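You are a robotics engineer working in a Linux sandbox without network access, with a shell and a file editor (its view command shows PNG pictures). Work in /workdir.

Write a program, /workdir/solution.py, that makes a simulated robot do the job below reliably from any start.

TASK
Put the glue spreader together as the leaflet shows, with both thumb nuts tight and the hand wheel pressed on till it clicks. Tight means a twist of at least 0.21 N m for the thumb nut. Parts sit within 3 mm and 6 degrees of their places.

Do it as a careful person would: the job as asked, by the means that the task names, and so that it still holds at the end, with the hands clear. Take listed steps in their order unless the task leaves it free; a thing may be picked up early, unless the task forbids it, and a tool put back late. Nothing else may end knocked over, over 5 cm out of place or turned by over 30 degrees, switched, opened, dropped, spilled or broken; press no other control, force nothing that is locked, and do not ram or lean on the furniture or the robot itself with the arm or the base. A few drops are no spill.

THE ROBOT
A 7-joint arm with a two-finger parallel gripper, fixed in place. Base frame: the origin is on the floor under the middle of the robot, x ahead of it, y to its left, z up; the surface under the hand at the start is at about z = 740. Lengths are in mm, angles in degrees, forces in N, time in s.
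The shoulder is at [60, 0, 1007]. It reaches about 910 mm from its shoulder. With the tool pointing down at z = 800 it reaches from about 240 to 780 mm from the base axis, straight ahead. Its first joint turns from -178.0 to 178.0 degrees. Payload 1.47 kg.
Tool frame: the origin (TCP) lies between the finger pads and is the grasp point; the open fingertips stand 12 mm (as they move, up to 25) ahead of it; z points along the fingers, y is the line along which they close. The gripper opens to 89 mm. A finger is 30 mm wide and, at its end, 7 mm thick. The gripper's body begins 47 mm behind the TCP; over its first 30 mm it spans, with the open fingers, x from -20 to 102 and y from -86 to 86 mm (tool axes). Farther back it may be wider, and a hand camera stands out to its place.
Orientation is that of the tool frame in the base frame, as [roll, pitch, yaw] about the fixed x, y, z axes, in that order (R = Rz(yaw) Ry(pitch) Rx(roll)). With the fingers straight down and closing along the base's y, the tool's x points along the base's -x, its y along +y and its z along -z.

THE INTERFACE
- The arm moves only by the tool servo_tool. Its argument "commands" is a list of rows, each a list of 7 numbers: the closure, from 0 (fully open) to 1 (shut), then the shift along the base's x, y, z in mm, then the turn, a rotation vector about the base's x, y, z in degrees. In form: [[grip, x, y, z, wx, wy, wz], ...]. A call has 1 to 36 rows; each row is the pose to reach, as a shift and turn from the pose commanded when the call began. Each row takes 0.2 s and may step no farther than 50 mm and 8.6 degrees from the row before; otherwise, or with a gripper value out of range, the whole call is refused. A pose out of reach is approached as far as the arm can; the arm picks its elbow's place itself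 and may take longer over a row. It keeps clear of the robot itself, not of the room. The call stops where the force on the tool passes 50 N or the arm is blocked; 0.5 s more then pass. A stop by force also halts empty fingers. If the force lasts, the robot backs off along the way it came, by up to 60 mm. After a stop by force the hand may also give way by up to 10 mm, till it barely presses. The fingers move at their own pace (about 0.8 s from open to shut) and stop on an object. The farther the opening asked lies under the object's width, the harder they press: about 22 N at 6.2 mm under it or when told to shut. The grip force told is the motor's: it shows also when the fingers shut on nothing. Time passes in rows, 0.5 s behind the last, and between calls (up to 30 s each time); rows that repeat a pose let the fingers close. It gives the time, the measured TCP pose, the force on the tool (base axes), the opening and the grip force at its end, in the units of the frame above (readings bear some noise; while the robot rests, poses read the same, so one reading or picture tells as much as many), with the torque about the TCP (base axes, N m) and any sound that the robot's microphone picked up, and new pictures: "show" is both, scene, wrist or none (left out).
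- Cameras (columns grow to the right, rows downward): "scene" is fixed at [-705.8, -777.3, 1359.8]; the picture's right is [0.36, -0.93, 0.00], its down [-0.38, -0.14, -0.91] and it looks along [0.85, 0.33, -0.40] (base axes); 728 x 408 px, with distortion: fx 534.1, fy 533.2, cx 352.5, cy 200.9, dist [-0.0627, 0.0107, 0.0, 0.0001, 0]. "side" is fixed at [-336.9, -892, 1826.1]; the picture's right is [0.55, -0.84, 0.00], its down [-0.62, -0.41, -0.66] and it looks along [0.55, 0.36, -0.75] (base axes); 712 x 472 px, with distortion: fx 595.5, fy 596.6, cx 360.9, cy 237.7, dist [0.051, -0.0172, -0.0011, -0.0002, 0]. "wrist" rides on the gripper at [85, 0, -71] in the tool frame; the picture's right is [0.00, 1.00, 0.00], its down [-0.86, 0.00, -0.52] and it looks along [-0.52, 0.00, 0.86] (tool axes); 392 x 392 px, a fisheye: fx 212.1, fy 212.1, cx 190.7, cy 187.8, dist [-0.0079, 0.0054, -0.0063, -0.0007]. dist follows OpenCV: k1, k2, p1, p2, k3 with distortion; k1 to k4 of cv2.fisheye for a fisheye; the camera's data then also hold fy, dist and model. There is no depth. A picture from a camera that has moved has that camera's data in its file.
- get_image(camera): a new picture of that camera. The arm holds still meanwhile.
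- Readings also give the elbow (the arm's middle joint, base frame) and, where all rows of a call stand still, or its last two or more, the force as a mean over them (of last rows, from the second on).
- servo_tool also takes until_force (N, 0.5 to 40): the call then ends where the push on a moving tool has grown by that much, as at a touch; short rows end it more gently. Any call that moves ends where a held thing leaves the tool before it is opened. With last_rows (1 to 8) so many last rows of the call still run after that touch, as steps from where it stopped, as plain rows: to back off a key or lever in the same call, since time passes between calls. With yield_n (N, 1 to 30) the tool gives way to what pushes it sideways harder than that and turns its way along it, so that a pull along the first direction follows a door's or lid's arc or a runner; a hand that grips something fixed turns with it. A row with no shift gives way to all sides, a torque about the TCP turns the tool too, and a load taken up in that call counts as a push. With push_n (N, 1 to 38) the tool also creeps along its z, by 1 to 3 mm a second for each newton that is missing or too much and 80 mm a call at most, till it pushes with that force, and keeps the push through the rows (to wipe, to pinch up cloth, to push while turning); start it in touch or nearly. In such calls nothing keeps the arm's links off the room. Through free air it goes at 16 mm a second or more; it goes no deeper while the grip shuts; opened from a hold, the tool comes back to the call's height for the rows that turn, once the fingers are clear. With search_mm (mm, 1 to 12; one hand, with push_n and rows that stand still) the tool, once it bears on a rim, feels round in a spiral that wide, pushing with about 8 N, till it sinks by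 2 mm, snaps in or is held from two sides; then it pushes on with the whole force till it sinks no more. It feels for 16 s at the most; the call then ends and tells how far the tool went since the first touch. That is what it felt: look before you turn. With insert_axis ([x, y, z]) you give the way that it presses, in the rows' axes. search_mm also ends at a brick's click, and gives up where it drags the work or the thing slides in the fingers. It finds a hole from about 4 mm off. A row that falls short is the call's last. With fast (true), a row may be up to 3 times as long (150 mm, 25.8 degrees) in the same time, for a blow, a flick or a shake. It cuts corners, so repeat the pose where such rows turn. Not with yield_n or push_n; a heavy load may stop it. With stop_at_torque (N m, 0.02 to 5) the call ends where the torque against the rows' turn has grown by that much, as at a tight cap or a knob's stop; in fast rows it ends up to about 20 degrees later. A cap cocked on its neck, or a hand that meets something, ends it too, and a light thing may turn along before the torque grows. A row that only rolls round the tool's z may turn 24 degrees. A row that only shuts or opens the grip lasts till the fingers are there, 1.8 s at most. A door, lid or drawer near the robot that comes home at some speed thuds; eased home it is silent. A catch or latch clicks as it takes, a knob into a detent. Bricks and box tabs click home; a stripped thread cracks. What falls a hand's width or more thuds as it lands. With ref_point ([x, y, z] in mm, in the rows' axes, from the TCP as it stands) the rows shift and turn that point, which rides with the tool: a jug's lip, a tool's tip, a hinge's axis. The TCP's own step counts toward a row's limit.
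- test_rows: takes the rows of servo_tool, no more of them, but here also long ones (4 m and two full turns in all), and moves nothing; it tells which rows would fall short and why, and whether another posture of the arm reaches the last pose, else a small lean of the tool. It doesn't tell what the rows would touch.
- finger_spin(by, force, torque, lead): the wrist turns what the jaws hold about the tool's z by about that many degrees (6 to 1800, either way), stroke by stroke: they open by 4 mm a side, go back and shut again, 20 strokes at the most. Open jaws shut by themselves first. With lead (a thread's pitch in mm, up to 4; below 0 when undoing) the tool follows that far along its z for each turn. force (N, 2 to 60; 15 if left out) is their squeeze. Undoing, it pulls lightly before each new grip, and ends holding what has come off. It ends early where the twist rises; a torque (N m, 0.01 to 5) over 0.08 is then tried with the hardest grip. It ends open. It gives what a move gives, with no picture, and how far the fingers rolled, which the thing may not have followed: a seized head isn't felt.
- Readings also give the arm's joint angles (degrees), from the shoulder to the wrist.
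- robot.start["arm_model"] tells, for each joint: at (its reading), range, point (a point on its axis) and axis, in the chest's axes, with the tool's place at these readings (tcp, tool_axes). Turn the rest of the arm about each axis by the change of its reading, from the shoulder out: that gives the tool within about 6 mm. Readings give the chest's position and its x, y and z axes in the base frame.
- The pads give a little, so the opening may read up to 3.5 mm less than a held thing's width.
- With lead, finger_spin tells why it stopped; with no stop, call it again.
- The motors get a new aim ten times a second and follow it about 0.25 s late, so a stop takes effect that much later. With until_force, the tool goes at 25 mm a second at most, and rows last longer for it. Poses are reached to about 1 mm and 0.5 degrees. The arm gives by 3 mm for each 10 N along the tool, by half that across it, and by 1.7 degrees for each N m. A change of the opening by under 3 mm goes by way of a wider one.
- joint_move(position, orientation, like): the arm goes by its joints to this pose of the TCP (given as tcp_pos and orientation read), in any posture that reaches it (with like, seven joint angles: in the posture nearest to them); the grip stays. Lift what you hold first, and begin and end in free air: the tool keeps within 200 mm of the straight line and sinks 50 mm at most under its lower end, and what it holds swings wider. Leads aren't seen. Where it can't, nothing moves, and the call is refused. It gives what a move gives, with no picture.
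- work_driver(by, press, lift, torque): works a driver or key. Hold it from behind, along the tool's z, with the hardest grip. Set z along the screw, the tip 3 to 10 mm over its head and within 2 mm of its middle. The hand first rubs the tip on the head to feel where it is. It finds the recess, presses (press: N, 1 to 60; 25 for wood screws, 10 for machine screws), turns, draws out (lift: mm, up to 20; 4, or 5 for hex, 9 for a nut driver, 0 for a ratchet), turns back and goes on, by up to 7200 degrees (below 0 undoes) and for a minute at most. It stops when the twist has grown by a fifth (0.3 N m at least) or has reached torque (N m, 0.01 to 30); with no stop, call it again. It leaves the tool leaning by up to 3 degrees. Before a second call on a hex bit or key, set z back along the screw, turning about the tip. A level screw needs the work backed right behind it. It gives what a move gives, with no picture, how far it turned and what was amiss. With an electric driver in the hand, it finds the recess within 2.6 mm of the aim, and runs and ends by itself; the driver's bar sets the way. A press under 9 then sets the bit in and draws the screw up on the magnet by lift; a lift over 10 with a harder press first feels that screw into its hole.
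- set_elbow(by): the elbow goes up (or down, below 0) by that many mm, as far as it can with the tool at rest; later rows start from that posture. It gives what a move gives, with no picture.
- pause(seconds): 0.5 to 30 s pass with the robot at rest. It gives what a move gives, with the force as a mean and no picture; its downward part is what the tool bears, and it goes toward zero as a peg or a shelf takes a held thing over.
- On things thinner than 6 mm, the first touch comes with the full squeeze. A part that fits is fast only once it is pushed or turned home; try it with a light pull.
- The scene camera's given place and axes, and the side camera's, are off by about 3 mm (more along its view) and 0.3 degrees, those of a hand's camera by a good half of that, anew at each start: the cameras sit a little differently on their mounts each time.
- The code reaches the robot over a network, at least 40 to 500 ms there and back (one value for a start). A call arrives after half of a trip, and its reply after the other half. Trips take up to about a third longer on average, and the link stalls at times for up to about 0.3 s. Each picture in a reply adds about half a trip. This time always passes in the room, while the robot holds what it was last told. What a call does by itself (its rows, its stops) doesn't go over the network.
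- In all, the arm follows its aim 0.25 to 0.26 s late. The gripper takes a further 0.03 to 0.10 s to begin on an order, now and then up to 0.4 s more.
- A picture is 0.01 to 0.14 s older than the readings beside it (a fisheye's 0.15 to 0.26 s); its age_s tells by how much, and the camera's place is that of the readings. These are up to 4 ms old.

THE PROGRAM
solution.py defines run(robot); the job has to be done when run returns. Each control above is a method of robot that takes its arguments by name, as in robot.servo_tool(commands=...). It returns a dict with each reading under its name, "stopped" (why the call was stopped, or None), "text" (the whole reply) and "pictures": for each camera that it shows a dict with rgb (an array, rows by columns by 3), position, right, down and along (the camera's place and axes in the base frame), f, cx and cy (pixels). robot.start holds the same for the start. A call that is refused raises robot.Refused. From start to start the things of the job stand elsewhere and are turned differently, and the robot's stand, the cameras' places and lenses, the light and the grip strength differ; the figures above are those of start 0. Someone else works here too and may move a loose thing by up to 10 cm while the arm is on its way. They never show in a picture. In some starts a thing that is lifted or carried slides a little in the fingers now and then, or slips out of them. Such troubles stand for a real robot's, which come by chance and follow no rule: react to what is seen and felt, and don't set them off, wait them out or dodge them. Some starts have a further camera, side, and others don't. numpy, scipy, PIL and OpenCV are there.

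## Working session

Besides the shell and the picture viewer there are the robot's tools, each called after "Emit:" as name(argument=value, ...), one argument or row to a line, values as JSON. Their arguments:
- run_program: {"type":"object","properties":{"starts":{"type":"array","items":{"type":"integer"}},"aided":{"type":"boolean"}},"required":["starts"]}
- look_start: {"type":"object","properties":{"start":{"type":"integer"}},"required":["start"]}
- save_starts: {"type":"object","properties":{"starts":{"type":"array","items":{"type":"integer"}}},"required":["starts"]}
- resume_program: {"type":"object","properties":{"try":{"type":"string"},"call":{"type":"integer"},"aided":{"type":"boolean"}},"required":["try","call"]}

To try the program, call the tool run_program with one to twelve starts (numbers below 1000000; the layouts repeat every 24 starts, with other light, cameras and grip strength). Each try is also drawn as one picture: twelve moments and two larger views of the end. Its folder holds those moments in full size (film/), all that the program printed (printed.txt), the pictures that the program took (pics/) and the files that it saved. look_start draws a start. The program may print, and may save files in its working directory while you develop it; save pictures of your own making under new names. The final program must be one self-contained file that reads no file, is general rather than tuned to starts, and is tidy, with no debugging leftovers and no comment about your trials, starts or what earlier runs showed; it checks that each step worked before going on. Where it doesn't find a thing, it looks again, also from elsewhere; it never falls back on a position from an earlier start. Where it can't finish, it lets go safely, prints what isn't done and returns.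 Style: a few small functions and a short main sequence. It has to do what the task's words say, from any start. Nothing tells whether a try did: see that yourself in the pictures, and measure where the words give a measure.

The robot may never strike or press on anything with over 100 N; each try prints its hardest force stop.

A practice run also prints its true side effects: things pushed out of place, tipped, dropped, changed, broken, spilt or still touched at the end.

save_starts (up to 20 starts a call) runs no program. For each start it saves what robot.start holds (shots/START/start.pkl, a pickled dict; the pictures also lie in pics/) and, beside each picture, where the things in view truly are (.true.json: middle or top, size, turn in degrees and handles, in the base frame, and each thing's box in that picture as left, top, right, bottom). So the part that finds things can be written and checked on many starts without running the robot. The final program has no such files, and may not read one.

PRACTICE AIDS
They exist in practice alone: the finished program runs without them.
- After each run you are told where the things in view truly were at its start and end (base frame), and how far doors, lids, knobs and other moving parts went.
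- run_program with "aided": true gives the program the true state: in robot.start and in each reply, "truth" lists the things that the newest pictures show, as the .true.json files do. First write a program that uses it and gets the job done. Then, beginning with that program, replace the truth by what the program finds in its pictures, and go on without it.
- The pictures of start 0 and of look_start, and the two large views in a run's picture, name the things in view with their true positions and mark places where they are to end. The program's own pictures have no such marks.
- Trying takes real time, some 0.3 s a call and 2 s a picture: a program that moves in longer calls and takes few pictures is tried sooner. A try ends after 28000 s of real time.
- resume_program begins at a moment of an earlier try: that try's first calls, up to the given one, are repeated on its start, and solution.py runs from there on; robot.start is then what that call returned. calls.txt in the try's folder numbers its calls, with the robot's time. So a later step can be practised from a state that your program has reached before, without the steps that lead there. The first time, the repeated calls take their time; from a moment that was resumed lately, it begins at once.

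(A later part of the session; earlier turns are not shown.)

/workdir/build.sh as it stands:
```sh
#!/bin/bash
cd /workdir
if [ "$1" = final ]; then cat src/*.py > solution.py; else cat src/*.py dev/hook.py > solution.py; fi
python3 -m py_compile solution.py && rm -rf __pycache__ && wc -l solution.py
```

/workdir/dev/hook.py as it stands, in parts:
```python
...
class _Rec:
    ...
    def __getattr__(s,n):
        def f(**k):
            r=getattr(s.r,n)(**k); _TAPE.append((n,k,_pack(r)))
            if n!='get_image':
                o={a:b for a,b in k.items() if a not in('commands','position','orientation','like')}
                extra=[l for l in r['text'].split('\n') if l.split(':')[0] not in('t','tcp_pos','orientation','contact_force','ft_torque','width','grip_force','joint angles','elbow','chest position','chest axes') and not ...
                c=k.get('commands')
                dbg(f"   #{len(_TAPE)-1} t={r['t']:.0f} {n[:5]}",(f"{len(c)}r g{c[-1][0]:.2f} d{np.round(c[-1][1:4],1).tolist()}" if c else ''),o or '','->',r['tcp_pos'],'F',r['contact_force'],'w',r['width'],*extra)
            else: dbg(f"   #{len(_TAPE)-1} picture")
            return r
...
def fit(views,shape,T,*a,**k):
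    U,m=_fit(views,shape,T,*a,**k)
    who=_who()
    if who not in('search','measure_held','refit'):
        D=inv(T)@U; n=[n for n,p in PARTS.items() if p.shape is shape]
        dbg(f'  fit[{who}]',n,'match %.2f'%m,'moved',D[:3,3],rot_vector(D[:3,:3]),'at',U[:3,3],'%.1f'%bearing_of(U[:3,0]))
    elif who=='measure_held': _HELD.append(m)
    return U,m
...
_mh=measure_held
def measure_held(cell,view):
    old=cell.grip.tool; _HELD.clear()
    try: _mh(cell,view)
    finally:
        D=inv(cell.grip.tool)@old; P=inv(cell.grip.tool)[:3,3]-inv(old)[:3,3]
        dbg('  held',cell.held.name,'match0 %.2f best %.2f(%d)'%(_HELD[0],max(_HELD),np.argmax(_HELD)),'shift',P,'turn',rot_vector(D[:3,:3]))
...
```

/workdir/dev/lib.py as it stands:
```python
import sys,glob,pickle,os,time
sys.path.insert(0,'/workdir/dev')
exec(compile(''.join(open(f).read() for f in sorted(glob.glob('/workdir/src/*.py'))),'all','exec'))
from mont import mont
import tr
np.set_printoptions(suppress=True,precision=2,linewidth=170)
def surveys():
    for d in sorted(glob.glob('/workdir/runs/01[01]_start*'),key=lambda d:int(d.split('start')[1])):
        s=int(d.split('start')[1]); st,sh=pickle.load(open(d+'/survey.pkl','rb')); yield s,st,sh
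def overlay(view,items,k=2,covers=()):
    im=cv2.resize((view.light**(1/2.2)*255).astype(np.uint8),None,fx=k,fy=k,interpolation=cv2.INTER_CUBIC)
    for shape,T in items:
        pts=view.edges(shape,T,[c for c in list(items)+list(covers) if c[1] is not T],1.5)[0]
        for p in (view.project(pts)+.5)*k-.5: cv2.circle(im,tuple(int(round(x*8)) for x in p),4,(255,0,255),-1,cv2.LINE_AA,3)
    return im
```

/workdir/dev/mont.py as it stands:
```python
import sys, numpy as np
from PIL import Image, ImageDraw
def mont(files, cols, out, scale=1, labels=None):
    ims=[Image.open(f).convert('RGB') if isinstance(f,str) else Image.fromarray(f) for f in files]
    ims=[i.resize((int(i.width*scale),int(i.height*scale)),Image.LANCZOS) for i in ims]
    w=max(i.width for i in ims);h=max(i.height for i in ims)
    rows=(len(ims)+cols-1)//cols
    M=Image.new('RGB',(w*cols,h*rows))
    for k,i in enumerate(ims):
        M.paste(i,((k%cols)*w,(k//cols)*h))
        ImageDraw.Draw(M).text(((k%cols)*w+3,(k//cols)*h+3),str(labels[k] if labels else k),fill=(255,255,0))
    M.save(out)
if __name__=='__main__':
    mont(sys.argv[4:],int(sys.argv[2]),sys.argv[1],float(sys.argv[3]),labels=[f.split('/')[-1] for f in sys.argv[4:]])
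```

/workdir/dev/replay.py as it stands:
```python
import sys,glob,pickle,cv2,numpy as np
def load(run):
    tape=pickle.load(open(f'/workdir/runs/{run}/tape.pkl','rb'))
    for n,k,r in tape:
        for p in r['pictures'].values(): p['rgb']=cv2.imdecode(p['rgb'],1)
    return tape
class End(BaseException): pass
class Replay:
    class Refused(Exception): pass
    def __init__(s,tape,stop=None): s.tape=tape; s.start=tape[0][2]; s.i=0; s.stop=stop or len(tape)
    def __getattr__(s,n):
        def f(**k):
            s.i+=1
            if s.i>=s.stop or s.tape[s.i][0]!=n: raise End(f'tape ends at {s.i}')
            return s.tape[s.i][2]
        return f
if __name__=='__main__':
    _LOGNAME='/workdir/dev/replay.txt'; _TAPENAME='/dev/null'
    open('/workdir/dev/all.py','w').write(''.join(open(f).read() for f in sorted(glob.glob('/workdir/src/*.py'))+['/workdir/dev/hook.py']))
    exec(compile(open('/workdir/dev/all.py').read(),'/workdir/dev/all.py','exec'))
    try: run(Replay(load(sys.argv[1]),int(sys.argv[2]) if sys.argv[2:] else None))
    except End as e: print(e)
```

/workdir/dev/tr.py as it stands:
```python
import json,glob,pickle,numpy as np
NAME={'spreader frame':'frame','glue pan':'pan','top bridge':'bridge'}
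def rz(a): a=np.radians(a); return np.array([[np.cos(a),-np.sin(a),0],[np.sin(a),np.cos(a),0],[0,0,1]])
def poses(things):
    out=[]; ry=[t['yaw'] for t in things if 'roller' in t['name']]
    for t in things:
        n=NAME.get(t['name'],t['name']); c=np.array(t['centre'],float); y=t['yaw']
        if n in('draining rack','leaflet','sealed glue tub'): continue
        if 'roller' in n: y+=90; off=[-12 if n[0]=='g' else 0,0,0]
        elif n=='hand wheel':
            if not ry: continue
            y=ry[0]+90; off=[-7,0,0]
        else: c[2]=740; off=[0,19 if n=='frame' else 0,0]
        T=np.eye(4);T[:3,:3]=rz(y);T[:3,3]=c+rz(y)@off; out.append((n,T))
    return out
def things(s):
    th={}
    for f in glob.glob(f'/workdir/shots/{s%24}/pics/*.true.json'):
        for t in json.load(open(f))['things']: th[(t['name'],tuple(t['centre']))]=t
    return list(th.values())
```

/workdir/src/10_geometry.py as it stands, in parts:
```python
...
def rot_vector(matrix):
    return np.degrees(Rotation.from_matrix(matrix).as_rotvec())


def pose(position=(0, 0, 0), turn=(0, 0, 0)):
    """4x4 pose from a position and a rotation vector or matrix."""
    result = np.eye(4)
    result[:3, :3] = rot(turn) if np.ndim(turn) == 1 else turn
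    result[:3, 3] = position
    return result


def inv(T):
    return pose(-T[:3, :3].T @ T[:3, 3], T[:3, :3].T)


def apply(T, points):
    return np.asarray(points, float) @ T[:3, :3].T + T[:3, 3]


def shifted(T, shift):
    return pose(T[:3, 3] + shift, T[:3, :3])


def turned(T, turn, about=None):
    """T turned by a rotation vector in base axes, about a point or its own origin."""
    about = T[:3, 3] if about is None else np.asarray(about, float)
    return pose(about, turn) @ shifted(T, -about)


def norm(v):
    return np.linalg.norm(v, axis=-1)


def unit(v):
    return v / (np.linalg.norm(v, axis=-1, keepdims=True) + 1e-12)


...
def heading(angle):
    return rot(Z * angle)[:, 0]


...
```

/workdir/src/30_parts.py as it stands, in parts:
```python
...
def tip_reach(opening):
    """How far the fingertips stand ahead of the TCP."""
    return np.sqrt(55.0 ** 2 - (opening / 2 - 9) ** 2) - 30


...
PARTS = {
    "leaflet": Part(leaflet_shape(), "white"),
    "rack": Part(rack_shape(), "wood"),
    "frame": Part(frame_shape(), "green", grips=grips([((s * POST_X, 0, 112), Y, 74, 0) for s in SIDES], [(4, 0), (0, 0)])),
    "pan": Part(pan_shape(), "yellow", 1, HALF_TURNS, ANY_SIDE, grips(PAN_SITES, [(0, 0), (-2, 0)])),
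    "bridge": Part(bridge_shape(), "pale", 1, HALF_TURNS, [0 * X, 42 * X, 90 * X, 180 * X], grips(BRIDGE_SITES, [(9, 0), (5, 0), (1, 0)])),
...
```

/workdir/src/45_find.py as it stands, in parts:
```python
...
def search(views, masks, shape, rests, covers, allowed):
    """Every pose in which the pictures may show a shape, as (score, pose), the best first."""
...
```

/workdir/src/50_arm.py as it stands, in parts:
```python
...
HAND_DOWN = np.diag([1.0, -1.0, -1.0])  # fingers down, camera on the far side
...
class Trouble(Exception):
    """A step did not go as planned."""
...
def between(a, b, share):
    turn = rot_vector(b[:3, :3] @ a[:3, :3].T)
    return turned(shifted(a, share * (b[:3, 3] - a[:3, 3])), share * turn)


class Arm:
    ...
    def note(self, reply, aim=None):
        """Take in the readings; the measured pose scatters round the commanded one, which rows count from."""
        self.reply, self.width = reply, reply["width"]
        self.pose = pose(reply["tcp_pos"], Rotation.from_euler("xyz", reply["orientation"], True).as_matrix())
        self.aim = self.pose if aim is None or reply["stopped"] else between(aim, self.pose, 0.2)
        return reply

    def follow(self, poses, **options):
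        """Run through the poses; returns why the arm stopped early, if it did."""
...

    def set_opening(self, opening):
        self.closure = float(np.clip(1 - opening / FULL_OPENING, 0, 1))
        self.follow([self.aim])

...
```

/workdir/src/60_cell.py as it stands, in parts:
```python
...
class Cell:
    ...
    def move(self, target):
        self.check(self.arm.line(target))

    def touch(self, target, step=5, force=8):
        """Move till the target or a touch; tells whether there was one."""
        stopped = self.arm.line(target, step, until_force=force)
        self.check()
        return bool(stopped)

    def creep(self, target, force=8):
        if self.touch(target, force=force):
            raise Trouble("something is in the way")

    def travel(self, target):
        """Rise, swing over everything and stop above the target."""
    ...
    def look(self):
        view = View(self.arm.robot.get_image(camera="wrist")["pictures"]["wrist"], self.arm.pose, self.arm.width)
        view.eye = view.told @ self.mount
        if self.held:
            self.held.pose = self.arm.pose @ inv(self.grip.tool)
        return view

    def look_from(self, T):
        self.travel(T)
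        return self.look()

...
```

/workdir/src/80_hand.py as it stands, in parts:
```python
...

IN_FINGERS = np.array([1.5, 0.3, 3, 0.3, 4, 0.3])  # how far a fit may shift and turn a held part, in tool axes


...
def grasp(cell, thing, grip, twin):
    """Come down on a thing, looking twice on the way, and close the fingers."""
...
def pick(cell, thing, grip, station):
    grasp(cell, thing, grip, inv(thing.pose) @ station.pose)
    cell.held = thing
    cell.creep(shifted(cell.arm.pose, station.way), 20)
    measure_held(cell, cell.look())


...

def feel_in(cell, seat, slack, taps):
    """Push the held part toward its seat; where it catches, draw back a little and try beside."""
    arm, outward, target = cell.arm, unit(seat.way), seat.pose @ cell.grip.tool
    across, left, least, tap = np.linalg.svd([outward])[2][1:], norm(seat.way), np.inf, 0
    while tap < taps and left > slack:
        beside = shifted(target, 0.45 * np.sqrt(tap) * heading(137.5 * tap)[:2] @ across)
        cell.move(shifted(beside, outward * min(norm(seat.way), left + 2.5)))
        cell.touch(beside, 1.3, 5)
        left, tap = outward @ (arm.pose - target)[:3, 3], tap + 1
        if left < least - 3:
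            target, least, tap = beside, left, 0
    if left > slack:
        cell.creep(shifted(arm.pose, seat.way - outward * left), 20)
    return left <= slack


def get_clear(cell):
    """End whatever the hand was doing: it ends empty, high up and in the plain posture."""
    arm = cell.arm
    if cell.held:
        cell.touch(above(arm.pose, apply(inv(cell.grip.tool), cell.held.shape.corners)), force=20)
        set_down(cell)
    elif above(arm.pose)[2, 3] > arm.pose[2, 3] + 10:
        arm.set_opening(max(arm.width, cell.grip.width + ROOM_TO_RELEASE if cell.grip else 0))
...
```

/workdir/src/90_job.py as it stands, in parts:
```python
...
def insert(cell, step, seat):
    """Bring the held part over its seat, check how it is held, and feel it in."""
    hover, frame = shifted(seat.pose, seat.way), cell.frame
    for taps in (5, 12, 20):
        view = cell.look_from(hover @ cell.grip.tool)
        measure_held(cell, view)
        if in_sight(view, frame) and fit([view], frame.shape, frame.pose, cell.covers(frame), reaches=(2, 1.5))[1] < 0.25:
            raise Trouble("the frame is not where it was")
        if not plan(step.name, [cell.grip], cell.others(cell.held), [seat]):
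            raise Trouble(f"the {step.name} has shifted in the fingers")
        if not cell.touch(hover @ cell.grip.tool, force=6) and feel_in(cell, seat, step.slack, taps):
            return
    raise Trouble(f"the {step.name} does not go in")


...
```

```bash
cd /workdir && export OMP_NUM_THREADS=1 OPENBLAS_NUM_THREADS=1; cat > dev/taps.py <<'E'
exec(open('/workdir/dev/lib.py').read())
import re
from replay import load
run=sys.argv[1]; a,b=int(sys.argv[2]),int(sys.argv[3])
tape=load(run); log=open(f'/workdir/runs/{run}/log.txt').read()
m=re.search(r'frame +\[(.*?)\] (\S+)',log); F=pose(turn=Z*float(m[2])); F=shifted(F,np.float64(m[1].split())-apply(F,PARTS['frame'].shape.middle))
for i in range(a,b):
    n,k,r=tape[i]
    if n=='get_image':
        t=min(r['truth'],key=lambda t:norm(np.array(t['centre'])-last['tcp_pos'])); print(i,'truth-tcp',F[:3,:3].T@(np.array(t['centre'])-last['tcp_pos']),t['yaw'],t['tilt']); continue
    last=r
    if k.get('until_force')==5:
        R=Rotation.from_euler('xyz',r['orientation'],True).as_matrix()
        print(i,apply(inv(F),r['tcp_pos']),'F',(F[:3,:3].T@r['contact_force']).round(1),'rot',rot_vector(F[:3,:3].T@R@HAND_DOWN).round(1))
E
python3 dev/taps.py 016_start24 96 172
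```

```text
98 truth-tcp [  2.26   0.7  -22.  ] -27.0 0
102 truth-tcp [  0.35  -2.19 -22.5 ] -135.0 0
105 [-90.4    3.29 166.8 ] F [ 0.9 -1.1  0. ] rot [-5.3  5.3 89.8]
107 [-90.68   5.98 168.7 ] F [0.3 0.6 0.9] rot [-5.2  5.2 90.2]
109 [-90.4    3.57 167.5 ] F [-0.  -0.6 -0.4] rot [-5.2  5.3 90.3]
111 [-90.4    4.14 167.6 ] F [-0.2 -3.5  0. ] rot [-5.3  5.4 89.8]
113 [-91.6    4.21 168.3 ] F [ 0.6 -0.2 -0.9] rot [-5.2  4.9 89.8]
115 [-89.48   6.05 168.8 ] F [ 0.4 -0.1  0.5] rot [-5.1  5.  89.8]
118 truth-tcp [  0.14  -1.7  -22.4 ] -135.0 1
121 [-89.91   2.79 165.8 ] F [-0.1 -0.6 -0.7] rot [-5.4  5.5 90.3]
123 [-90.18   6.19 168.7 ] F [ 0.6 -0.4  0.3] rot [-5.3  5.5 89.7]
125 [-91.74   2.94 168.8 ] F [-0.1 -0.1 -0.1] rot [-5.3  5.  89.7]
127 [-89.76   2.79 166.7 ] F [-0.4 -0.6 -0.3] rot [-5.3  4.9 90.2]
129 [-91.6    5.63 168.8 ] F [-0.5 -1.1 -0.1] rot [-5.3  5.5 89.8]
131 [-90.12   2.87 166.6 ] F [ 0.9 -0.5 -0.7] rot [-5.3  5.  89.7]
133 [-90.54   3.29 167.  ] F [ 1.8 -1.6  1.4] rot [-5.4  4.9 90.1]
135 [-91.81   5.84 168.6 ] F [ 0.4 -0.6  0.2] rot [-5.   5.6 90.2]
137 [-89.69   3.29 167.3 ] F [-1.2 -0.5  0.4] rot [-5.5  5.  89.7]
139 [-90.75   3.36 167.2 ] F [ 0.9 -0.1  0.3] rot [-5.6  5.  89.7]
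141 [-90.4    4.14 168.1 ] F [ 0.6 -1.1 -0.5] rot [-5.   5.7 90.3]
143 [-91.1    4.85 168.8 ] F [-0.2  0.6  0.5] rot [-5.   5.  89.7]
145 [-91.04   3.79 167.5 ] F [ 0.6 -1.   0.3] rot [-5.6  4.9 89.8]
148 truth-tcp [  0.21  -2.33 -22.8 ] -135.0 1
151 [-89.9    3.93 167.6 ] F [-0.  -1.6 -0.7] rot [-5.3  5.6 89.9]
153 [-90.61   3.08 166.8 ] F [ 0.2 -0.1 -1. ] rot [-5.2  5.  89.9]
155 [-91.03   5.91 168.6 ] F [-0.8 -1.1  1.5] rot [-5.2  5.  89.9]
157 [-89.48   3.22 148.9 ] F [-0.2 -3.   0. ] rot [-5.4  5.7 89.9]
159 [-89.62   3.08 148.8 ] F [-1.3 -2.3 -0.3] rot [-5.6  5.1 89.8]
161 [-89.91   3.08 147.4 ] F [ 0.2 -3.9 -0.5] rot [-5.6  5.3 89.7]
163 [-89.27   2.86 143.4 ] F [-1.3 -2.6 -1.7] rot [-5.3  5.3 89.9]
165 [-89.2    2.93 143.4 ] F [ 0.7 -4.5  0. ] rot [-5.1  5.4 89.9]
167 [-89.27   2.86 143.  ] F [ 0.1 -4.2 -1. ] rot [-5.3  5.1 89.8]
169 [-89.2    2.79 143.7 ] F [-0.2 -3.5  0. ] rot [-5.1  5.1 89.8]
171 [-89.34   2.93 143.7 ] F [-0.6 -0.8 -0.3] rot [-5.4  5.3 89.8]
```

```bash
cd /workdir && cat > dev/sub.py <<'E'
def sub(p,*pairs):
    p='/workdir/'+p; s=open(p).read()
    for a,b in pairs:
        assert a in s,(p,a); s=s.replace(a,b)
    open(p,'w').write(s)
def redef(p,name,text):
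    """replace a top-level function"""
    import re
    p='/workdir/'+p; s=open(p).read()
    m=re.search(r'^def '+name+r'\(.*?(?=^\S|\Z)',s,re.S|re.M); assert m,name
    open(p,'w').write(s[:m.start()]+(text.strip('\n')+'\n\n\n' if text else '')+s[m.end():])
E
python3 - <<'E'
import sys; sys.path.insert(0,'/workdir/dev')
from sub import *
sub('src/50_arm.py',('''        self.aim = self.pose if aim is None or reply["stopped"] else between(aim, self.pose, 0.2)
''','''        if aim is not None and "on the row's line" in (reply["stopped"] or ""):
            way = (aim - self.aim)[:3, 3]
            self.aim = between(self.aim, aim, np.clip((self.pose - self.aim)[:3, 3] @ way / (way @ way + 1e-9), 0, 1))
        else:
            self.aim = self.pose if aim is None or reply["stopped"] else between(aim, self.pose, 0.15)
'''),('''    def set_opening(self''','''    def force_at(self, target):
        """The mean force on the tool once it rests at a pose close by."""
        self.follow([target] * 5)
        return np.array(self.reply.get("mean force", self.reply["contact_force"]))

    def set_opening(self'''))
redef('src/80_hand.py','feel_in','''
def feel_in(cell, seat, slack, taps):
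    """Push the held part toward its seat; where it catches, go the way it is pushed, or else try round about."""
    arm, outward, target = cell.arm, unit(seat.way), seat.pose @ cell.grip.tool
    across, idle = np.linalg.svd([outward])[2][1:], arm.force_at(arm.aim)
    left, least, tap, drift = norm(seat.way), np.inf, 0, np.zeros(2)
    offset = drift
    while tap < taps:
        beside = shifted(target, offset @ across)
        cell.move(shifted(beside, outward * min(norm(seat.way), left + 2.5)))
        cell.touch(beside, 1.3, 5)
        left = outward @ (arm.pose - target)[:3, 3]
        if left < slack:
            return True
        push = across @ (arm.force_at(shifted(arm.aim, -1.5 * outward)) - idle)
        tap, least, drift = (0, left, offset) if left < least - 3 else (tap + 1, least, drift)
        if norm(push) > 1.2:
            offset = drift = np.clip(offset + unit(push) * min(0.4 + 0.15 * norm(push), 1), -3, 3)
        else:
            offset = drift + 0.5 * np.sqrt(tap) * heading(137.5 * tap)[:2]
    cell.creep(shifted(arm.aim, seat.way - outward * left), 20)
    return False
''')
redef('src/80_hand.py','measure_held','''
def measure_held(cell):
    """Note how the part sits in the fingers, in which it may have slid or swung; returns the view."""
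    view, thing, tool = cell.look(), cell.held, cell.arm.pose
    best, match = fit([view], thing.shape, thing.pose, (), IN_PLACE, tool[:3, :3], (3, 2, 1.5))
    match, pads = match + 0.04, apply(tool, Z * (tip_reach(cell.grip.width) - 8))
    for slide, swing in itertools.product((0, 4, 10), (0, 8, -8, 16, -16)):
        start = shifted(turned(thing.pose, tool[:3, 1] * swing, pads), -slide * Z)
        T, other = fit([view], thing.shape, start, (), SLIPPED, tool[:3, :3], (7, 5, 3, 2, 1.5))
        if other > match + 0.03:
            best, match = T, other
    if match < 0.18:
        raise Trouble(f"the {thing.name} has shifted in the fingers")
    thing.pose, cell.grip = best, cell.grip._replace(tool=inv(best) @ tool)
    return view
''')
sub('src/80_hand.py',('''IN_FINGERS = np.array([1.5, 0.3, 3, 0.3, 4, 0.3])  # how far a fit may shift and turn a held part, in tool axes''',
'''# how far a fit may shift and turn a held part, in tool axes
IN_PLACE, SLIPPED = np.array([[0.15, 0.02, 0.05, 0.05, 0.3, 0.05], [0.5, 0.02, 1, 0.05, 4, 0.05]])'''),
('''    cell.held = thing
    cell.creep(shifted(cell.arm.pose, station.way), 20)
    measure_held(cell, cell.look())
''','''    in_hand = inv(cell.arm.pose) @ thing.pose @ twin
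    cell.held, cell.grip = thing, grip._replace(tool=inv(pose(inv(grip.tool)[:3, 3] * Y + in_hand[:3, 3] * (X + Z), inv(grip.tool)[:3, :3])))
    cell.creep(shifted(cell.arm.aim, station.way), 20)
    measure_held(cell)
'''),("    grasp(cell, thing, grip, inv(thing.pose) @ station.pose)\n","    twin = inv(thing.pose) @ station.pose\n    grasp(cell, thing, grip, twin)\n"))
sub('src/90_job.py',('''        view = cell.look_from(hover @ cell.grip.tool)
        measure_held(cell, view)
''','''        cell.travel(hover @ cell.grip.tool)
        view = measure_held(cell)
'''))
sub('dev/hook.py',("def measure_held(cell,view):","def measure_held(cell):"),("try: _mh(cell,view)","try: return _mh(cell)"),("[l for l in r['text']","[l for l in r['text']"))
E
./build.sh
```

```text
1431 solution.py
```

Emit:
run_program(
  starts=[33],
  aided=true,
)

```text
start 33: the program ran to its end; ended at 1169 s after 356 calls; force stops 0; side effects: none; picture: runs/017_start33/film.png
truly, at the start (base frame, mm): spreader frame middle [544.0, -18.0, 819.0], turned -92.0 degrees; glue pan middle [729.0, -92.0, 756.0], turned 152.0 degrees; brass bearing middle [288.0, 103.0, 749.0], turned -48.0 degrees; tall bearing middle [337.0, 312.0, 765.0], turned -49.0 degrees; brass bearing middle [653.0, 168.0, 749.0], turned -83.0 degrees; tall bearing middle [366.0, 109.0, 765.0], turned 61.0 degrees; grooved roller middle [365.0, -352.0, 779.0], turned -158.0 degrees; rubber roller middle [434.0, -310.0, 779.0], turned -158.0 degrees; top bridge middle [677.0, 382.0, 755.0], turned 156.0 degrees; thumb nut middle [716.0, 207.0, 748.0], turned -113.0 degrees; thumb nut middle [407.0, 172.0, 748.0], turned -144.0 degrees; hand wheel middle [512.0, -278.0, 787.0], turned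 130.0 degrees; draining rack middle [438.0, -309.0, 771.0], turned -68.0 degrees
truly, at the end (base frame, mm): spreader frame middle [544.0, -18.0, 819.0], turned -92.0 degrees; glue pan middle [563.0, -18.0, 769.0], turned -92.0 degrees; brass bearing middle [560.0, -108.0, 789.0], turned -92.0 degrees; tall bearing middle [566.0, 72.0, 823.0], turned -92.0 degrees; brass bearing middle [566.0, 72.0, 789.0], turned -92.0 degrees; tall bearing middle [559.0, -109.0, 823.0], turned 88.0 degrees; grooved roller middle [563.0, -29.0, 798.0], turned 178.0 degrees; rubber roller middle [563.0, -19.0, 848.0], turned -2.0 degrees; top bridge middle [563.0, -19.0, 870.0], turned 88.0 degrees; thumb nut middle [541.0, 72.0, 894.0], turned -149.0 degrees; thumb nut middle [584.0, -110.0, 894.0], turned 174.0 degrees; hand wheel middle [558.0, -146.0, 798.0], turned -2.0 degrees; draining rack middle [438.0, -309.0, 771.0], turned -68.0 degrees
Setback: the thumb nut slipped out of the fingers.
The glue spreader is put together.
```

```bash
cd /workdir && cat > dev/sum.py <<'E'
import sys,re,glob
for d in sorted(sum((glob.glob(f'/workdir/runs/{a}*') for a in sys.argv[1:]),[])):
    try: L=open(d+'/log.txt').read().split('\n')
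    except FileNotFoundError: print(d,'no log'); continue
    out=[]; taps=0
    for l in L:
        if l.startswith('>> do_step'): out.append('| '+l[11:15])
        elif l.startswith('>> feel_in'): out.append(0)
        elif "'until_force': 5}" in l and out and isinstance(out[-1],int) and 'TOUCH' in l: out[-1]+=1
        elif l.startswith('!! '): out.append('\n    !!'+l[10:70])
        elif re.match('>> (park|set_down|draw_frame|inspect|find_astray)',l): out.append(l[3:].split()[0])
        elif 'inspected' in l: out.append(l.split()[1]+'/t'+l.split()[-1])
        elif 'fit[check_seat' in l:
            m=re.search(r'match (\S+) moved \[(.*?)\]',l); out.append('(%s %.1f)'%(m[1][1:],sum(float(x)**2 for x in m[2].split())**.5))
        elif l.startswith('  held'):
            m=re.search(r'shift \[(.*?)\] turn \[(.*?)\]',l); s=[float(x) for x in m[1].split()]; t=[float(x) for x in m[2].split()]
            if max(map(abs,s))>1 or max(map(abs,t))>1.5: out.append('<x%.1f z%.1f r%.0f>'%(s[0],s[2],t[1]))
        elif 'heard' in l: out.append('*'+l.split('heard: ')[1].split()[0])
        elif 'fingers rolled' in l and 'stopped' in l: out.append('T' if 'rose to' in l else 'NOT-TIGHT')
        elif 'Error' in l: out.append('\n'+l)
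    print(d.split('/')[-1],*out)
E
python3 dev/sum.py 017; grep -B6 -A4 "TROUBLE" runs/017_start33/log.txt | cut -c1-200;  grep -A75 "TROUBLE" runs/017_start33/log.txt | grep -v "^   #" | cut -c1-150 | head -30
```

```text
017_start33 | pan <x-0.3 z1.5 r-0> 0 (.69 0.5) | bras <x0.3 z0.3 r2> <x0.2 z1.5 r-0> 0 (.71 0.7) | bras 1 (.55 0.8) | groo <x-0.9 z3.6 r-0> 0 (.59 1.2) | tall 0 (.62 0.8) | tall 3 (.54 0.7) | rubb <x0.2 z-1.1 r2> 0 (.66 0.8) | brid set_down 0 (.80 1.2) | thum <x-0.0 z10.6 r-2> 
    !! the thumb nut slipped out of the fingers find_astray inspect 0.45/t0 | thum 1 T (.54 0.6) | thum <x1.2 z-0.9 r2> 1 T (.50 0.6) | hand 0 *snap (.60 1.3)
   #230 t=563 servo 9r g1.00 d[0.0, 0.0, 25.0] {'until_force': 20} -> [406.8, 172.2, 795.6] F [0.8, 0.9, 0.3] w 26.8
   #231 picture
  held thumb nut match0 0.06 best 0.27(13) shift [-0.03  0.02 10.62] turn [ 0.   -1.52 -0.  ]
  plan[fetch] tool [-0.02 -1.36 41.2 ] z [ 0.    0.03 -1.  ] w 28.5 c0.0 [-12. 534. 927.   0.   1.  10.]
>> insert thumb nut
   #232 t=564 servo 12r g1.00 d[0.1, 0.2, 170.9]  -> [406.9, 172.1, 795.4] F [0.0, 0.1, -0.1] w 0.0 stopped in row 1: the held thing left the tool; the commanded pose is now the measured one
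!! TROUBLE the thumb nut slipped out of the fingers
>> get_clear
   #233 t=566 servo 1r g0.59 d[0.0, 0.0, 0.0]  -> [406.9, 172.1, 795.5] F [-0.3, 0.1, 0.7] w 35.7 mean force: [0.15, 0.24, -0.08]
   #234 t=569 servo 13r g0.59 d[0.2, 0.0, 45.1] {'until_force': 12} -> [406.5, 171.4, 840.4] F [0.6, -0.2, 0.0] w 35.7
   #235 t=574 servo 25r g0.59 d[-0.6, -0.6, 109.6] {'until_force': 12} -> [407.2, 171.5, 950.0] F [0.6, 0.7, 0.2] w 35.7
!! TROUBLE the thumb nut slipped out of the fingers
>> get_clear
>> survey
  refit frame score 0.25 moved [0.26 0.01 0.  ] -0.2 at [562.61 -18.84 740.  ]
  fit[locate_frame] ['frame'] match 0.31 moved [-0.2  -0.21 -0.  ] [0.  0.  0.2] at [562.41 -18.63 740.  ] -92.1
  fit[locate_frame] ['frame'] match 0.13 moved [-1.06 -1.56 -0.  ] [-0.   -0.    0.36] at [526.16 -18.42 740.  ] 88.0
  refit hand wheel score 0.28 moved [-0.25  0.16 -0.  ] 0.3 at [ 509.45 -271.76  786.9 ]
  refit thumb nut score 0.35 moved [-0.64  0.61 -0.  ] -8.7 at [715.55 207.28 740.  ]
>> find_astray thumb nut
>> inspect thumb nut
  fit[inspect] ['thumb nut'] match 0.55 moved [ 0.2  -1.74 -0.35] [-10.42  -2.37  -0.96] at [407.64 172.5  739.49] 79.2
  fit[inspect] ['thumb nut'] match 0.21 moved [-3.6   0.34 -0.87] [ 0.35  9.32 -3.5 ] at [415.88 177.76 753.15] 68.2
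  fit[inspect] ['thumb nut'] match 0.38 moved [-3.13 -4.22 -1.04] [-19.41  14.26  -0.2 ] at [406.77 172.26 762.17] 79.2
  inspected 0.45 [407.38 172.6  740.  ] tilt 0
<< find_astray 16.5s
  mount [-0.83  0.79 -1.68] [-0.09  0.01 -0.2 ]
   frame  [543.6 -18.  818.5] -92.2 tilt 0
   leaflet  [948.7 -72.8 877.5] -92.8 tilt 0
   rack  [ 437.9 -309.1  770.9] -67.7 tilt 0
   rubber roller FITTED [562.6 -18.7 848. ] 87.8 tilt 180
   grooved roller FITTED [562.1 -30.7 798. ] -92.2 tilt 180
   hand wheel  [ 512.1 -278.   786.9] -67.0 tilt 0
   pan FITTED [562.6 -18.7 768. ] 87.8 tilt 0
   bridge FITTED [562.6 -18.7 870.5] -92.2 tilt 0
   tall bearing FITTED [ 559.1 -109.   823. ] 87.8 tilt 0
   tall bearing FITTED [566.1  71.5 823. ] -92.2 tilt 0
   brass bearing FITTED [566.1  71.5 789. ] -92.2 tilt 0
   brass bearing FITTED [ 559.1 -109.   789. ] -92.2 tilt 0
   thumb nut  [715.5 207.3 748.5] 25.5 tilt 0
   thumb nut  [407.4 172.6 748.5] 80.1 tilt 0
```

Emit:
run_program(
  starts=[25,32,45,36,35,28],
  aided=true,
)

```text
start 25: the program ran to its end; ended at 515 s after 232 calls; force stops 0; side effects: glue pan is still touched; picture: runs/018_start25/film.png
truly, at the start (base frame, mm): spreader frame middle [576.0, 243.0, 819.0], turned 30.0 degrees; glue pan middle [271.0, 388.0, 756.0], turned 106.0 degrees; brass bearing middle [352.0, 279.0, 749.0], turned -76.0 degrees; tall bearing middle [316.0, 605.0, 765.0], turned 156.0 degrees; brass bearing middle [466.0, 346.0, 749.0], turned -160.0 degrees; tall bearing middle [369.0, 449.0, 765.0], turned -85.0 degrees; grooved roller middle [725.0, -43.0, 779.0], turned -136.0 degrees; rubber roller middle [774.0, 22.0, 779.0], turned -136.0 degrees; top bridge middle [617.0, 580.0, 755.0], turned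 -158.0 degrees; thumb nut middle [428.0, 528.0, 748.0], turned -152.0 degrees; thumb nut middle [390.0, 700.0, 748.0], turned 51.0 degrees; hand wheel middle [833.0, 81.0, 787.0], turned 152.0 degrees
truly, at the end (base frame, mm): spreader frame middle [540.0, 224.0, 819.0], turned 32.0 degrees; glue pan middle [571.0, 368.0, 902.0], turned 177.0 degrees; brass bearing middle [352.0, 279.0, 749.0], turned -76.0 degrees; tall bearing middle [316.0, 605.0, 765.0], turned 156.0 degrees; brass bearing middle [466.0, 346.0, 749.0], turned -160.0 degrees; tall bearing middle [369.0, 449.0, 765.0], turned -85.0 degrees; grooved roller middle [725.0, -43.0, 779.0], turned -136.0 degrees; rubber roller middle [774.0, 22.0, 779.0], turned -136.0 degrees; top bridge middle [617.0, 580.0, 755.0], turned -158.0 degrees; thumb nut middle [428.0, 528.0, 748.0], turned -152.0 degrees; thumb nut middle [390.0, 700.0, 748.0], turned 51.0 degrees; hand wheel middle [833.0, 81.0, 787.0], turned 152.0 degrees
Setback: the pan does not go in.
Setback: row 1 steps farther than a row can; nothing moved.
Setback: row 1 steps farther than a row can; nothing moved.
Setback: row 1 steps farther than a row can; nothing moved.
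Setback: row 1 steps farther than a row can; nothing moved.
Setback: row 1 steps farther than a row can; nothing moved.
(commands=np.array(rows).tolist(), **options), chunk[-1])["stopped"]:
                 ~~~~~~~~~~~~~~~~~~~~~^^^^^^^^^^^^^^^^^^^^^^^^^^^^^^^^^^^^^^^^^^^^^
  File "solution.py", line 1367, in f
    r=getattr(s.r,n)(**k); _TAPE.append((n,k,_pack(r)))
    return self._answer()
           ~~~~~~~~~~~~^^
Refused: row 1 steps farther than a row can; nothing moved

start 32: the program ran to its end; ended at 2139 s after 696 calls; force stops 0; side effects: none; picture: runs/018_start32/film.png
truly, at the start (base frame, mm): spreader frame middle [680.0, 36.0, 819.0], turned -5.0 degrees; glue pan middle [710.0, 198.0, 756.0], turned -173.0 degrees; brass bearing middle [253.0, 234.0, 749.0], turned -69.0 degrees; tall bearing middle [326.0, 350.0, 765.0], turned 37.0 degrees; brass bearing middle [517.0, 454.0, 749.0], turned -132.0 degrees; tall bearing middle [524.0, 173.0, 765.0], turned 45.0 degrees; grooved roller middle [450.0, -263.0, 779.0], turned -173.0 degrees; rubber roller middle [528.0, -242.0, 779.0], turned -173.0 degrees; top bridge middle [620.0, 392.0, 755.0], turned -83.0 degrees; thumb nut middle [608.0, 235.0, 748.0], turned 139.0 degrees; thumb nut middle [414.0, 419.0, 748.0], turned 104.0 degrees; hand wheel middle [612.0, -231.0, 787.0], turned 114.0 degrees; draining rack middle [532.0, -241.0, 771.0], turned -83.0 degrees
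truly, at the end (base frame, mm): spreader frame middle [581.0, 47.0, 819.0], turned -1.0 degrees; glue pan middle [582.0, 66.0, 769.0], turned -2.0 degrees; brass bearing middle [672.0, 63.0, 789.0], turned 178.0 degrees; tall bearing middle [672.0, 63.0, 823.0], turned -2.0 degrees; brass bearing middle [491.0, 68.0, 789.0], turned -2.0 degrees; tall bearing middle [491.0, 68.0, 823.0], turned 178.0 degrees; grooved roller middle [592.0, 65.0, 798.0], turned -92.0 degrees; rubber roller middle [583.0, 66.0, 848.0], turned -92.0 degrees; top bridge middle [582.0, 65.0, 870.0], turned 179.0 degrees; thumb nut middle [491.0, 43.0, 894.0], turned 121.0 degrees; thumb nut middle [672.0, 88.0, 894.0], turned 43.0 degrees; hand wheel middle [709.0, 62.0, 798.0], turned -92.0 degrees; draining rack middle [533.0, -241.0, 771.0], turned -83.0 degrees
Setback: the bridge slipped out of the fingers.
Setback: the bridge does not go in.
Setback: the hand wheel has shifted in the fingers.
The glue spreader is put together.

start 45: the program ran to its end; ended at 2347 s after 855 calls; force stops 0; side effects: none; picture: runs/018_start45/film.png
truly, at the start (base frame, mm): spreader frame middle [590.0, -326.0, 819.0], turned 155.0 degrees; glue pan middle [574.0, -103.0, 756.0], turned -97.0 degrees; brass bearing middle [663.0, -66.0, 749.0], turned 35.0 degrees; tall bearing middle [742.0, -26.0, 765.0], turned 92.0 degrees; brass bearing middle [463.0, -136.0, 749.0], turned -87.0 degrees; tall bearing middle [692.0, -147.0, 765.0], turned -150.0 degrees; grooved roller middle [434.0, -604.0, 779.0], turned 157.0 degrees; rubber roller middle [512.0, -624.0, 779.0], turned 157.0 degrees; top bridge middle [521.0, 175.0, 755.0], turned -37.0 degrees; thumb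 nut middle [560.0, 13.0, 748.0], turned 15.0 degrees; thumb nut middle [332.0, -282.0, 748.0], turned 19.0 degrees; hand wheel middle [590.0, -656.0, 787.0], turned 85.0 degrees
truly, at the end (base frame, mm): spreader frame middle [564.0, -315.0, 819.0], turned 153.0 degrees; glue pan middle [555.0, -332.0, 769.0], turned -27.0 degrees; brass bearing middle [636.0, -372.0, 789.0], turned -27.0 degrees; tall bearing middle [636.0, -373.0, 823.0], turned -27.0 degrees; brass bearing middle [475.0, -291.0, 789.0], turned -27.0 degrees; tall bearing middle [475.0, -291.0, 823.0], turned 153.0 degrees; grooved roller middle [545.0, -327.0, 798.0], turned 63.0 degrees; rubber roller middle [554.0, -331.0, 848.0], turned -117.0 degrees; top bridge middle [555.0, -332.0, 870.0], turned -27.0 degrees; thumb nut middle [647.0, -350.0, 894.0], turned -82.0 degrees; thumb nut middle [463.0, -313.0, 894.0], turned -10.0 degrees; hand wheel middle [441.0, -274.0, 798.0], turned -117.0 degrees
Setback: the brass bearing does not go in.
Setback: the hand wheel is not where it was.
The glue spreader is put together.

start 36: the program ran to its end; ended at 1044 s after 314 calls; force stops 0; side effects: none; picture: runs/018_start36/film.png
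truly, at the start (base frame, mm): spreader frame middle [572.0, 258.0, 819.0], turned 92.0 degrees; glue pan middle [392.0, 166.0, 756.0], turned 25.0 degrees; brass bearing middle [541.0, 705.0, 749.0], turned -63.0 degrees; tall bearing middle [654.0, 111.0, 765.0], turned 93.0 degrees; brass bearing middle [449.0, 552.0, 749.0], turned -133.0 degrees; tall bearing middle [583.0, 468.0, 765.0], turned 159.0 degrees; grooved roller middle [407.0, -111.0, 779.0], turned -166.0 degrees; rubber roller middle [481.0, -80.0, 779.0], turned -166.0 degrees; top bridge middle [658.0, 526.0, 755.0], turned -91.0 degrees; thumb nut middle [313.0, 317.0, 748.0], turned 178.0 degrees; thumb nut middle [367.0, 272.0, 748.0], turned -122.0 degrees; hand wheel middle [563.0, -58.0, 787.0], turned 122.0 degrees; draining rack middle [485.0, -79.0, 771.0], turned -76.0 degrees
truly, at the end (base frame, mm): spreader frame middle [572.0, 258.0, 819.0], turned 92.0 degrees; glue pan middle [552.0, 257.0, 769.0], turned -88.0 degrees; brass bearing middle [555.0, 167.0, 789.0], turned -88.0 degrees; tall bearing middle [550.0, 347.0, 823.0], turned 92.0 degrees; brass bearing middle [550.0, 347.0, 789.0], turned 92.0 degrees; tall bearing middle [556.0, 167.0, 823.0], turned 92.0 degrees; grooved roller middle [552.0, 268.0, 798.0], turned 2.0 degrees; rubber roller middle [553.0, 258.0, 848.0], turned 2.0 degrees; top bridge middle [553.0, 258.0, 870.0], turned -88.0 degrees; thumb nut middle [525.0, 346.0, 894.0], turned 138.0 degrees; thumb nut middle [581.0, 168.0, 894.0], turned 149.0 degrees; hand wheel middle [548.0, 385.0, 798.0], turned -178.0 degrees
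The glue spreader is put together.

start 35: the program ran to its end; ended at 1644 s after 481 calls; force stops 0; side effects: none; picture: runs/018_start35/film.png
truly, at the start (base frame, mm): spreader frame middle [484.0, 79.0, 819.0], turned -106.0 degrees; glue pan middle [863.0, 81.0, 756.0], turned -70.0 degrees; brass bearing middle [434.0, 410.0, 749.0], turned -85.0 degrees; tall bearing middle [387.0, 281.0, 765.0], turned 38.0 degrees; brass bearing middle [623.0, 570.0, 749.0], turned -22.0 degrees; tall bearing middle [566.0, 260.0, 765.0], turned 115.0 degrees; grooved roller middle [580.0, -249.0, 779.0], turned -172.0 degrees; rubber roller middle [657.0, -226.0, 779.0], turned -172.0 degrees; top bridge middle [719.0, 155.0, 755.0], turned 106.0 degrees; thumb nut middle [621.0, 319.0, 748.0], turned -88.0 degrees; thumb nut middle [589.0, 496.0, 748.0], turned 51.0 degrees; hand wheel middle [740.0, -214.0, 787.0], turned 115.0 degrees
truly, at the end (base frame, mm): spreader frame middle [484.0, 79.0, 819.0], turned -106.0 degrees; glue pan middle [502.0, 73.0, 769.0], turned 74.0 degrees; brass bearing middle [477.0, -13.0, 789.0], turned -106.0 degrees; tall bearing middle [478.0, -13.0, 823.0], turned -106.0 degrees; brass bearing middle [526.0, 161.0, 789.0], turned -106.0 degrees; tall bearing middle [527.0, 161.0, 823.0], turned 74.0 degrees; grooved roller middle [499.0, 63.0, 798.0], turned 164.0 degrees; rubber roller middle [503.0, 75.0, 848.0], turned -16.0 degrees; top bridge middle [502.0, 74.0, 870.0], turned 74.0 degrees; thumb nut middle [501.0, -20.0, 894.0], turned -163.0 degrees; thumb nut middle [502.0, 167.0, 894.0], turned -26.0 degrees; hand wheel middle [467.0, -49.0, 798.0], turned 164.0 degrees; draining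 rack middle [661.0, -226.0, 771.0], turned -82.0 degrees
Setback: the pan slipped out of the fingers.
Setback: the brass bearing slipped out of the fingers.
Setback: the bridge slipped out of the fingers.
Setback: the arm was stopped: stopped in row 1: the held thing left the tool; the commanded pose is now the measured one.
The glue spreader is put together.

start 28: the program ran to its end; ended at 718 s after 253 calls; force stops 0; side effects: none; picture: runs/018_start28/film.png
truly, at the start (base frame, mm): spreader frame middle [403.0, 42.0, 819.0], turned -178.0 degrees; glue pan middle [391.0, 420.0, 756.0], turned -91.0 degrees; brass bearing middle [401.0, 214.0, 749.0], turned 92.0 degrees; tall bearing middle [634.0, 142.0, 765.0], turned -130.0 degrees; brass bearing middle [611.0, 343.0, 749.0], turned 81.0 degrees; tall bearing middle [645.0, 219.0, 765.0], turned 124.0 degrees; grooved roller middle [415.0, -297.0, 779.0], turned -147.0 degrees; rubber roller middle [475.0, -243.0, 779.0], turned -147.0 degrees; top bridge middle [774.0, 303.0, 755.0], turned -97.0 degrees; thumb nut middle [609.0, 412.0, 748.0], turned -26.0 degrees; thumb nut middle [533.0, 405.0, 748.0], turned 56.0 degrees; hand wheel middle [545.0, -196.0, 787.0], turned 141.0 degrees
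truly, at the end (base frame, mm): spreader frame middle [403.0, 42.0, 819.0], turned -178.0 degrees; glue pan middle [372.0, 579.0, 803.0], turned -135.0 degrees; brass bearing middle [401.0, 214.0, 749.0], turned 92.0 degrees; tall bearing middle [634.0, 142.0, 765.0], turned -130.0 degrees; brass bearing middle [611.0, 343.0, 749.0], turned 81.0 degrees; tall bearing middle [645.0, 219.0, 765.0], turned 124.0 degrees; grooved roller middle [415.0, -297.0, 779.0], turned -147.0 degrees; rubber roller middle [475.0, -243.0, 779.0], turned -147.0 degrees; top bridge middle [774.0, 303.0, 755.0], turned -97.0 degrees; thumb nut middle [609.0, 412.0, 748.0], turned -26.0 degrees; thumb nut middle [533.0, 405.0, 748.0], turned 56.0 degrees; hand wheel middle [545.0, -196.0, 787.0], turned 141.0 degrees
Setback: the pan slipped out of the fingers.
Setback: something is in the way.
Setback: something is in the way.
Setback: the fingers did not close on the pan.
Setback: the fingers did not close on the pan.
Setback: the fingers did not close on the pan.
Not done: pan, brass bearing, brass bearing, grooved roller, tall bearing, tall bearing, rubber roller, bridge, thumb nut, thumb nut, hand wheel
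```

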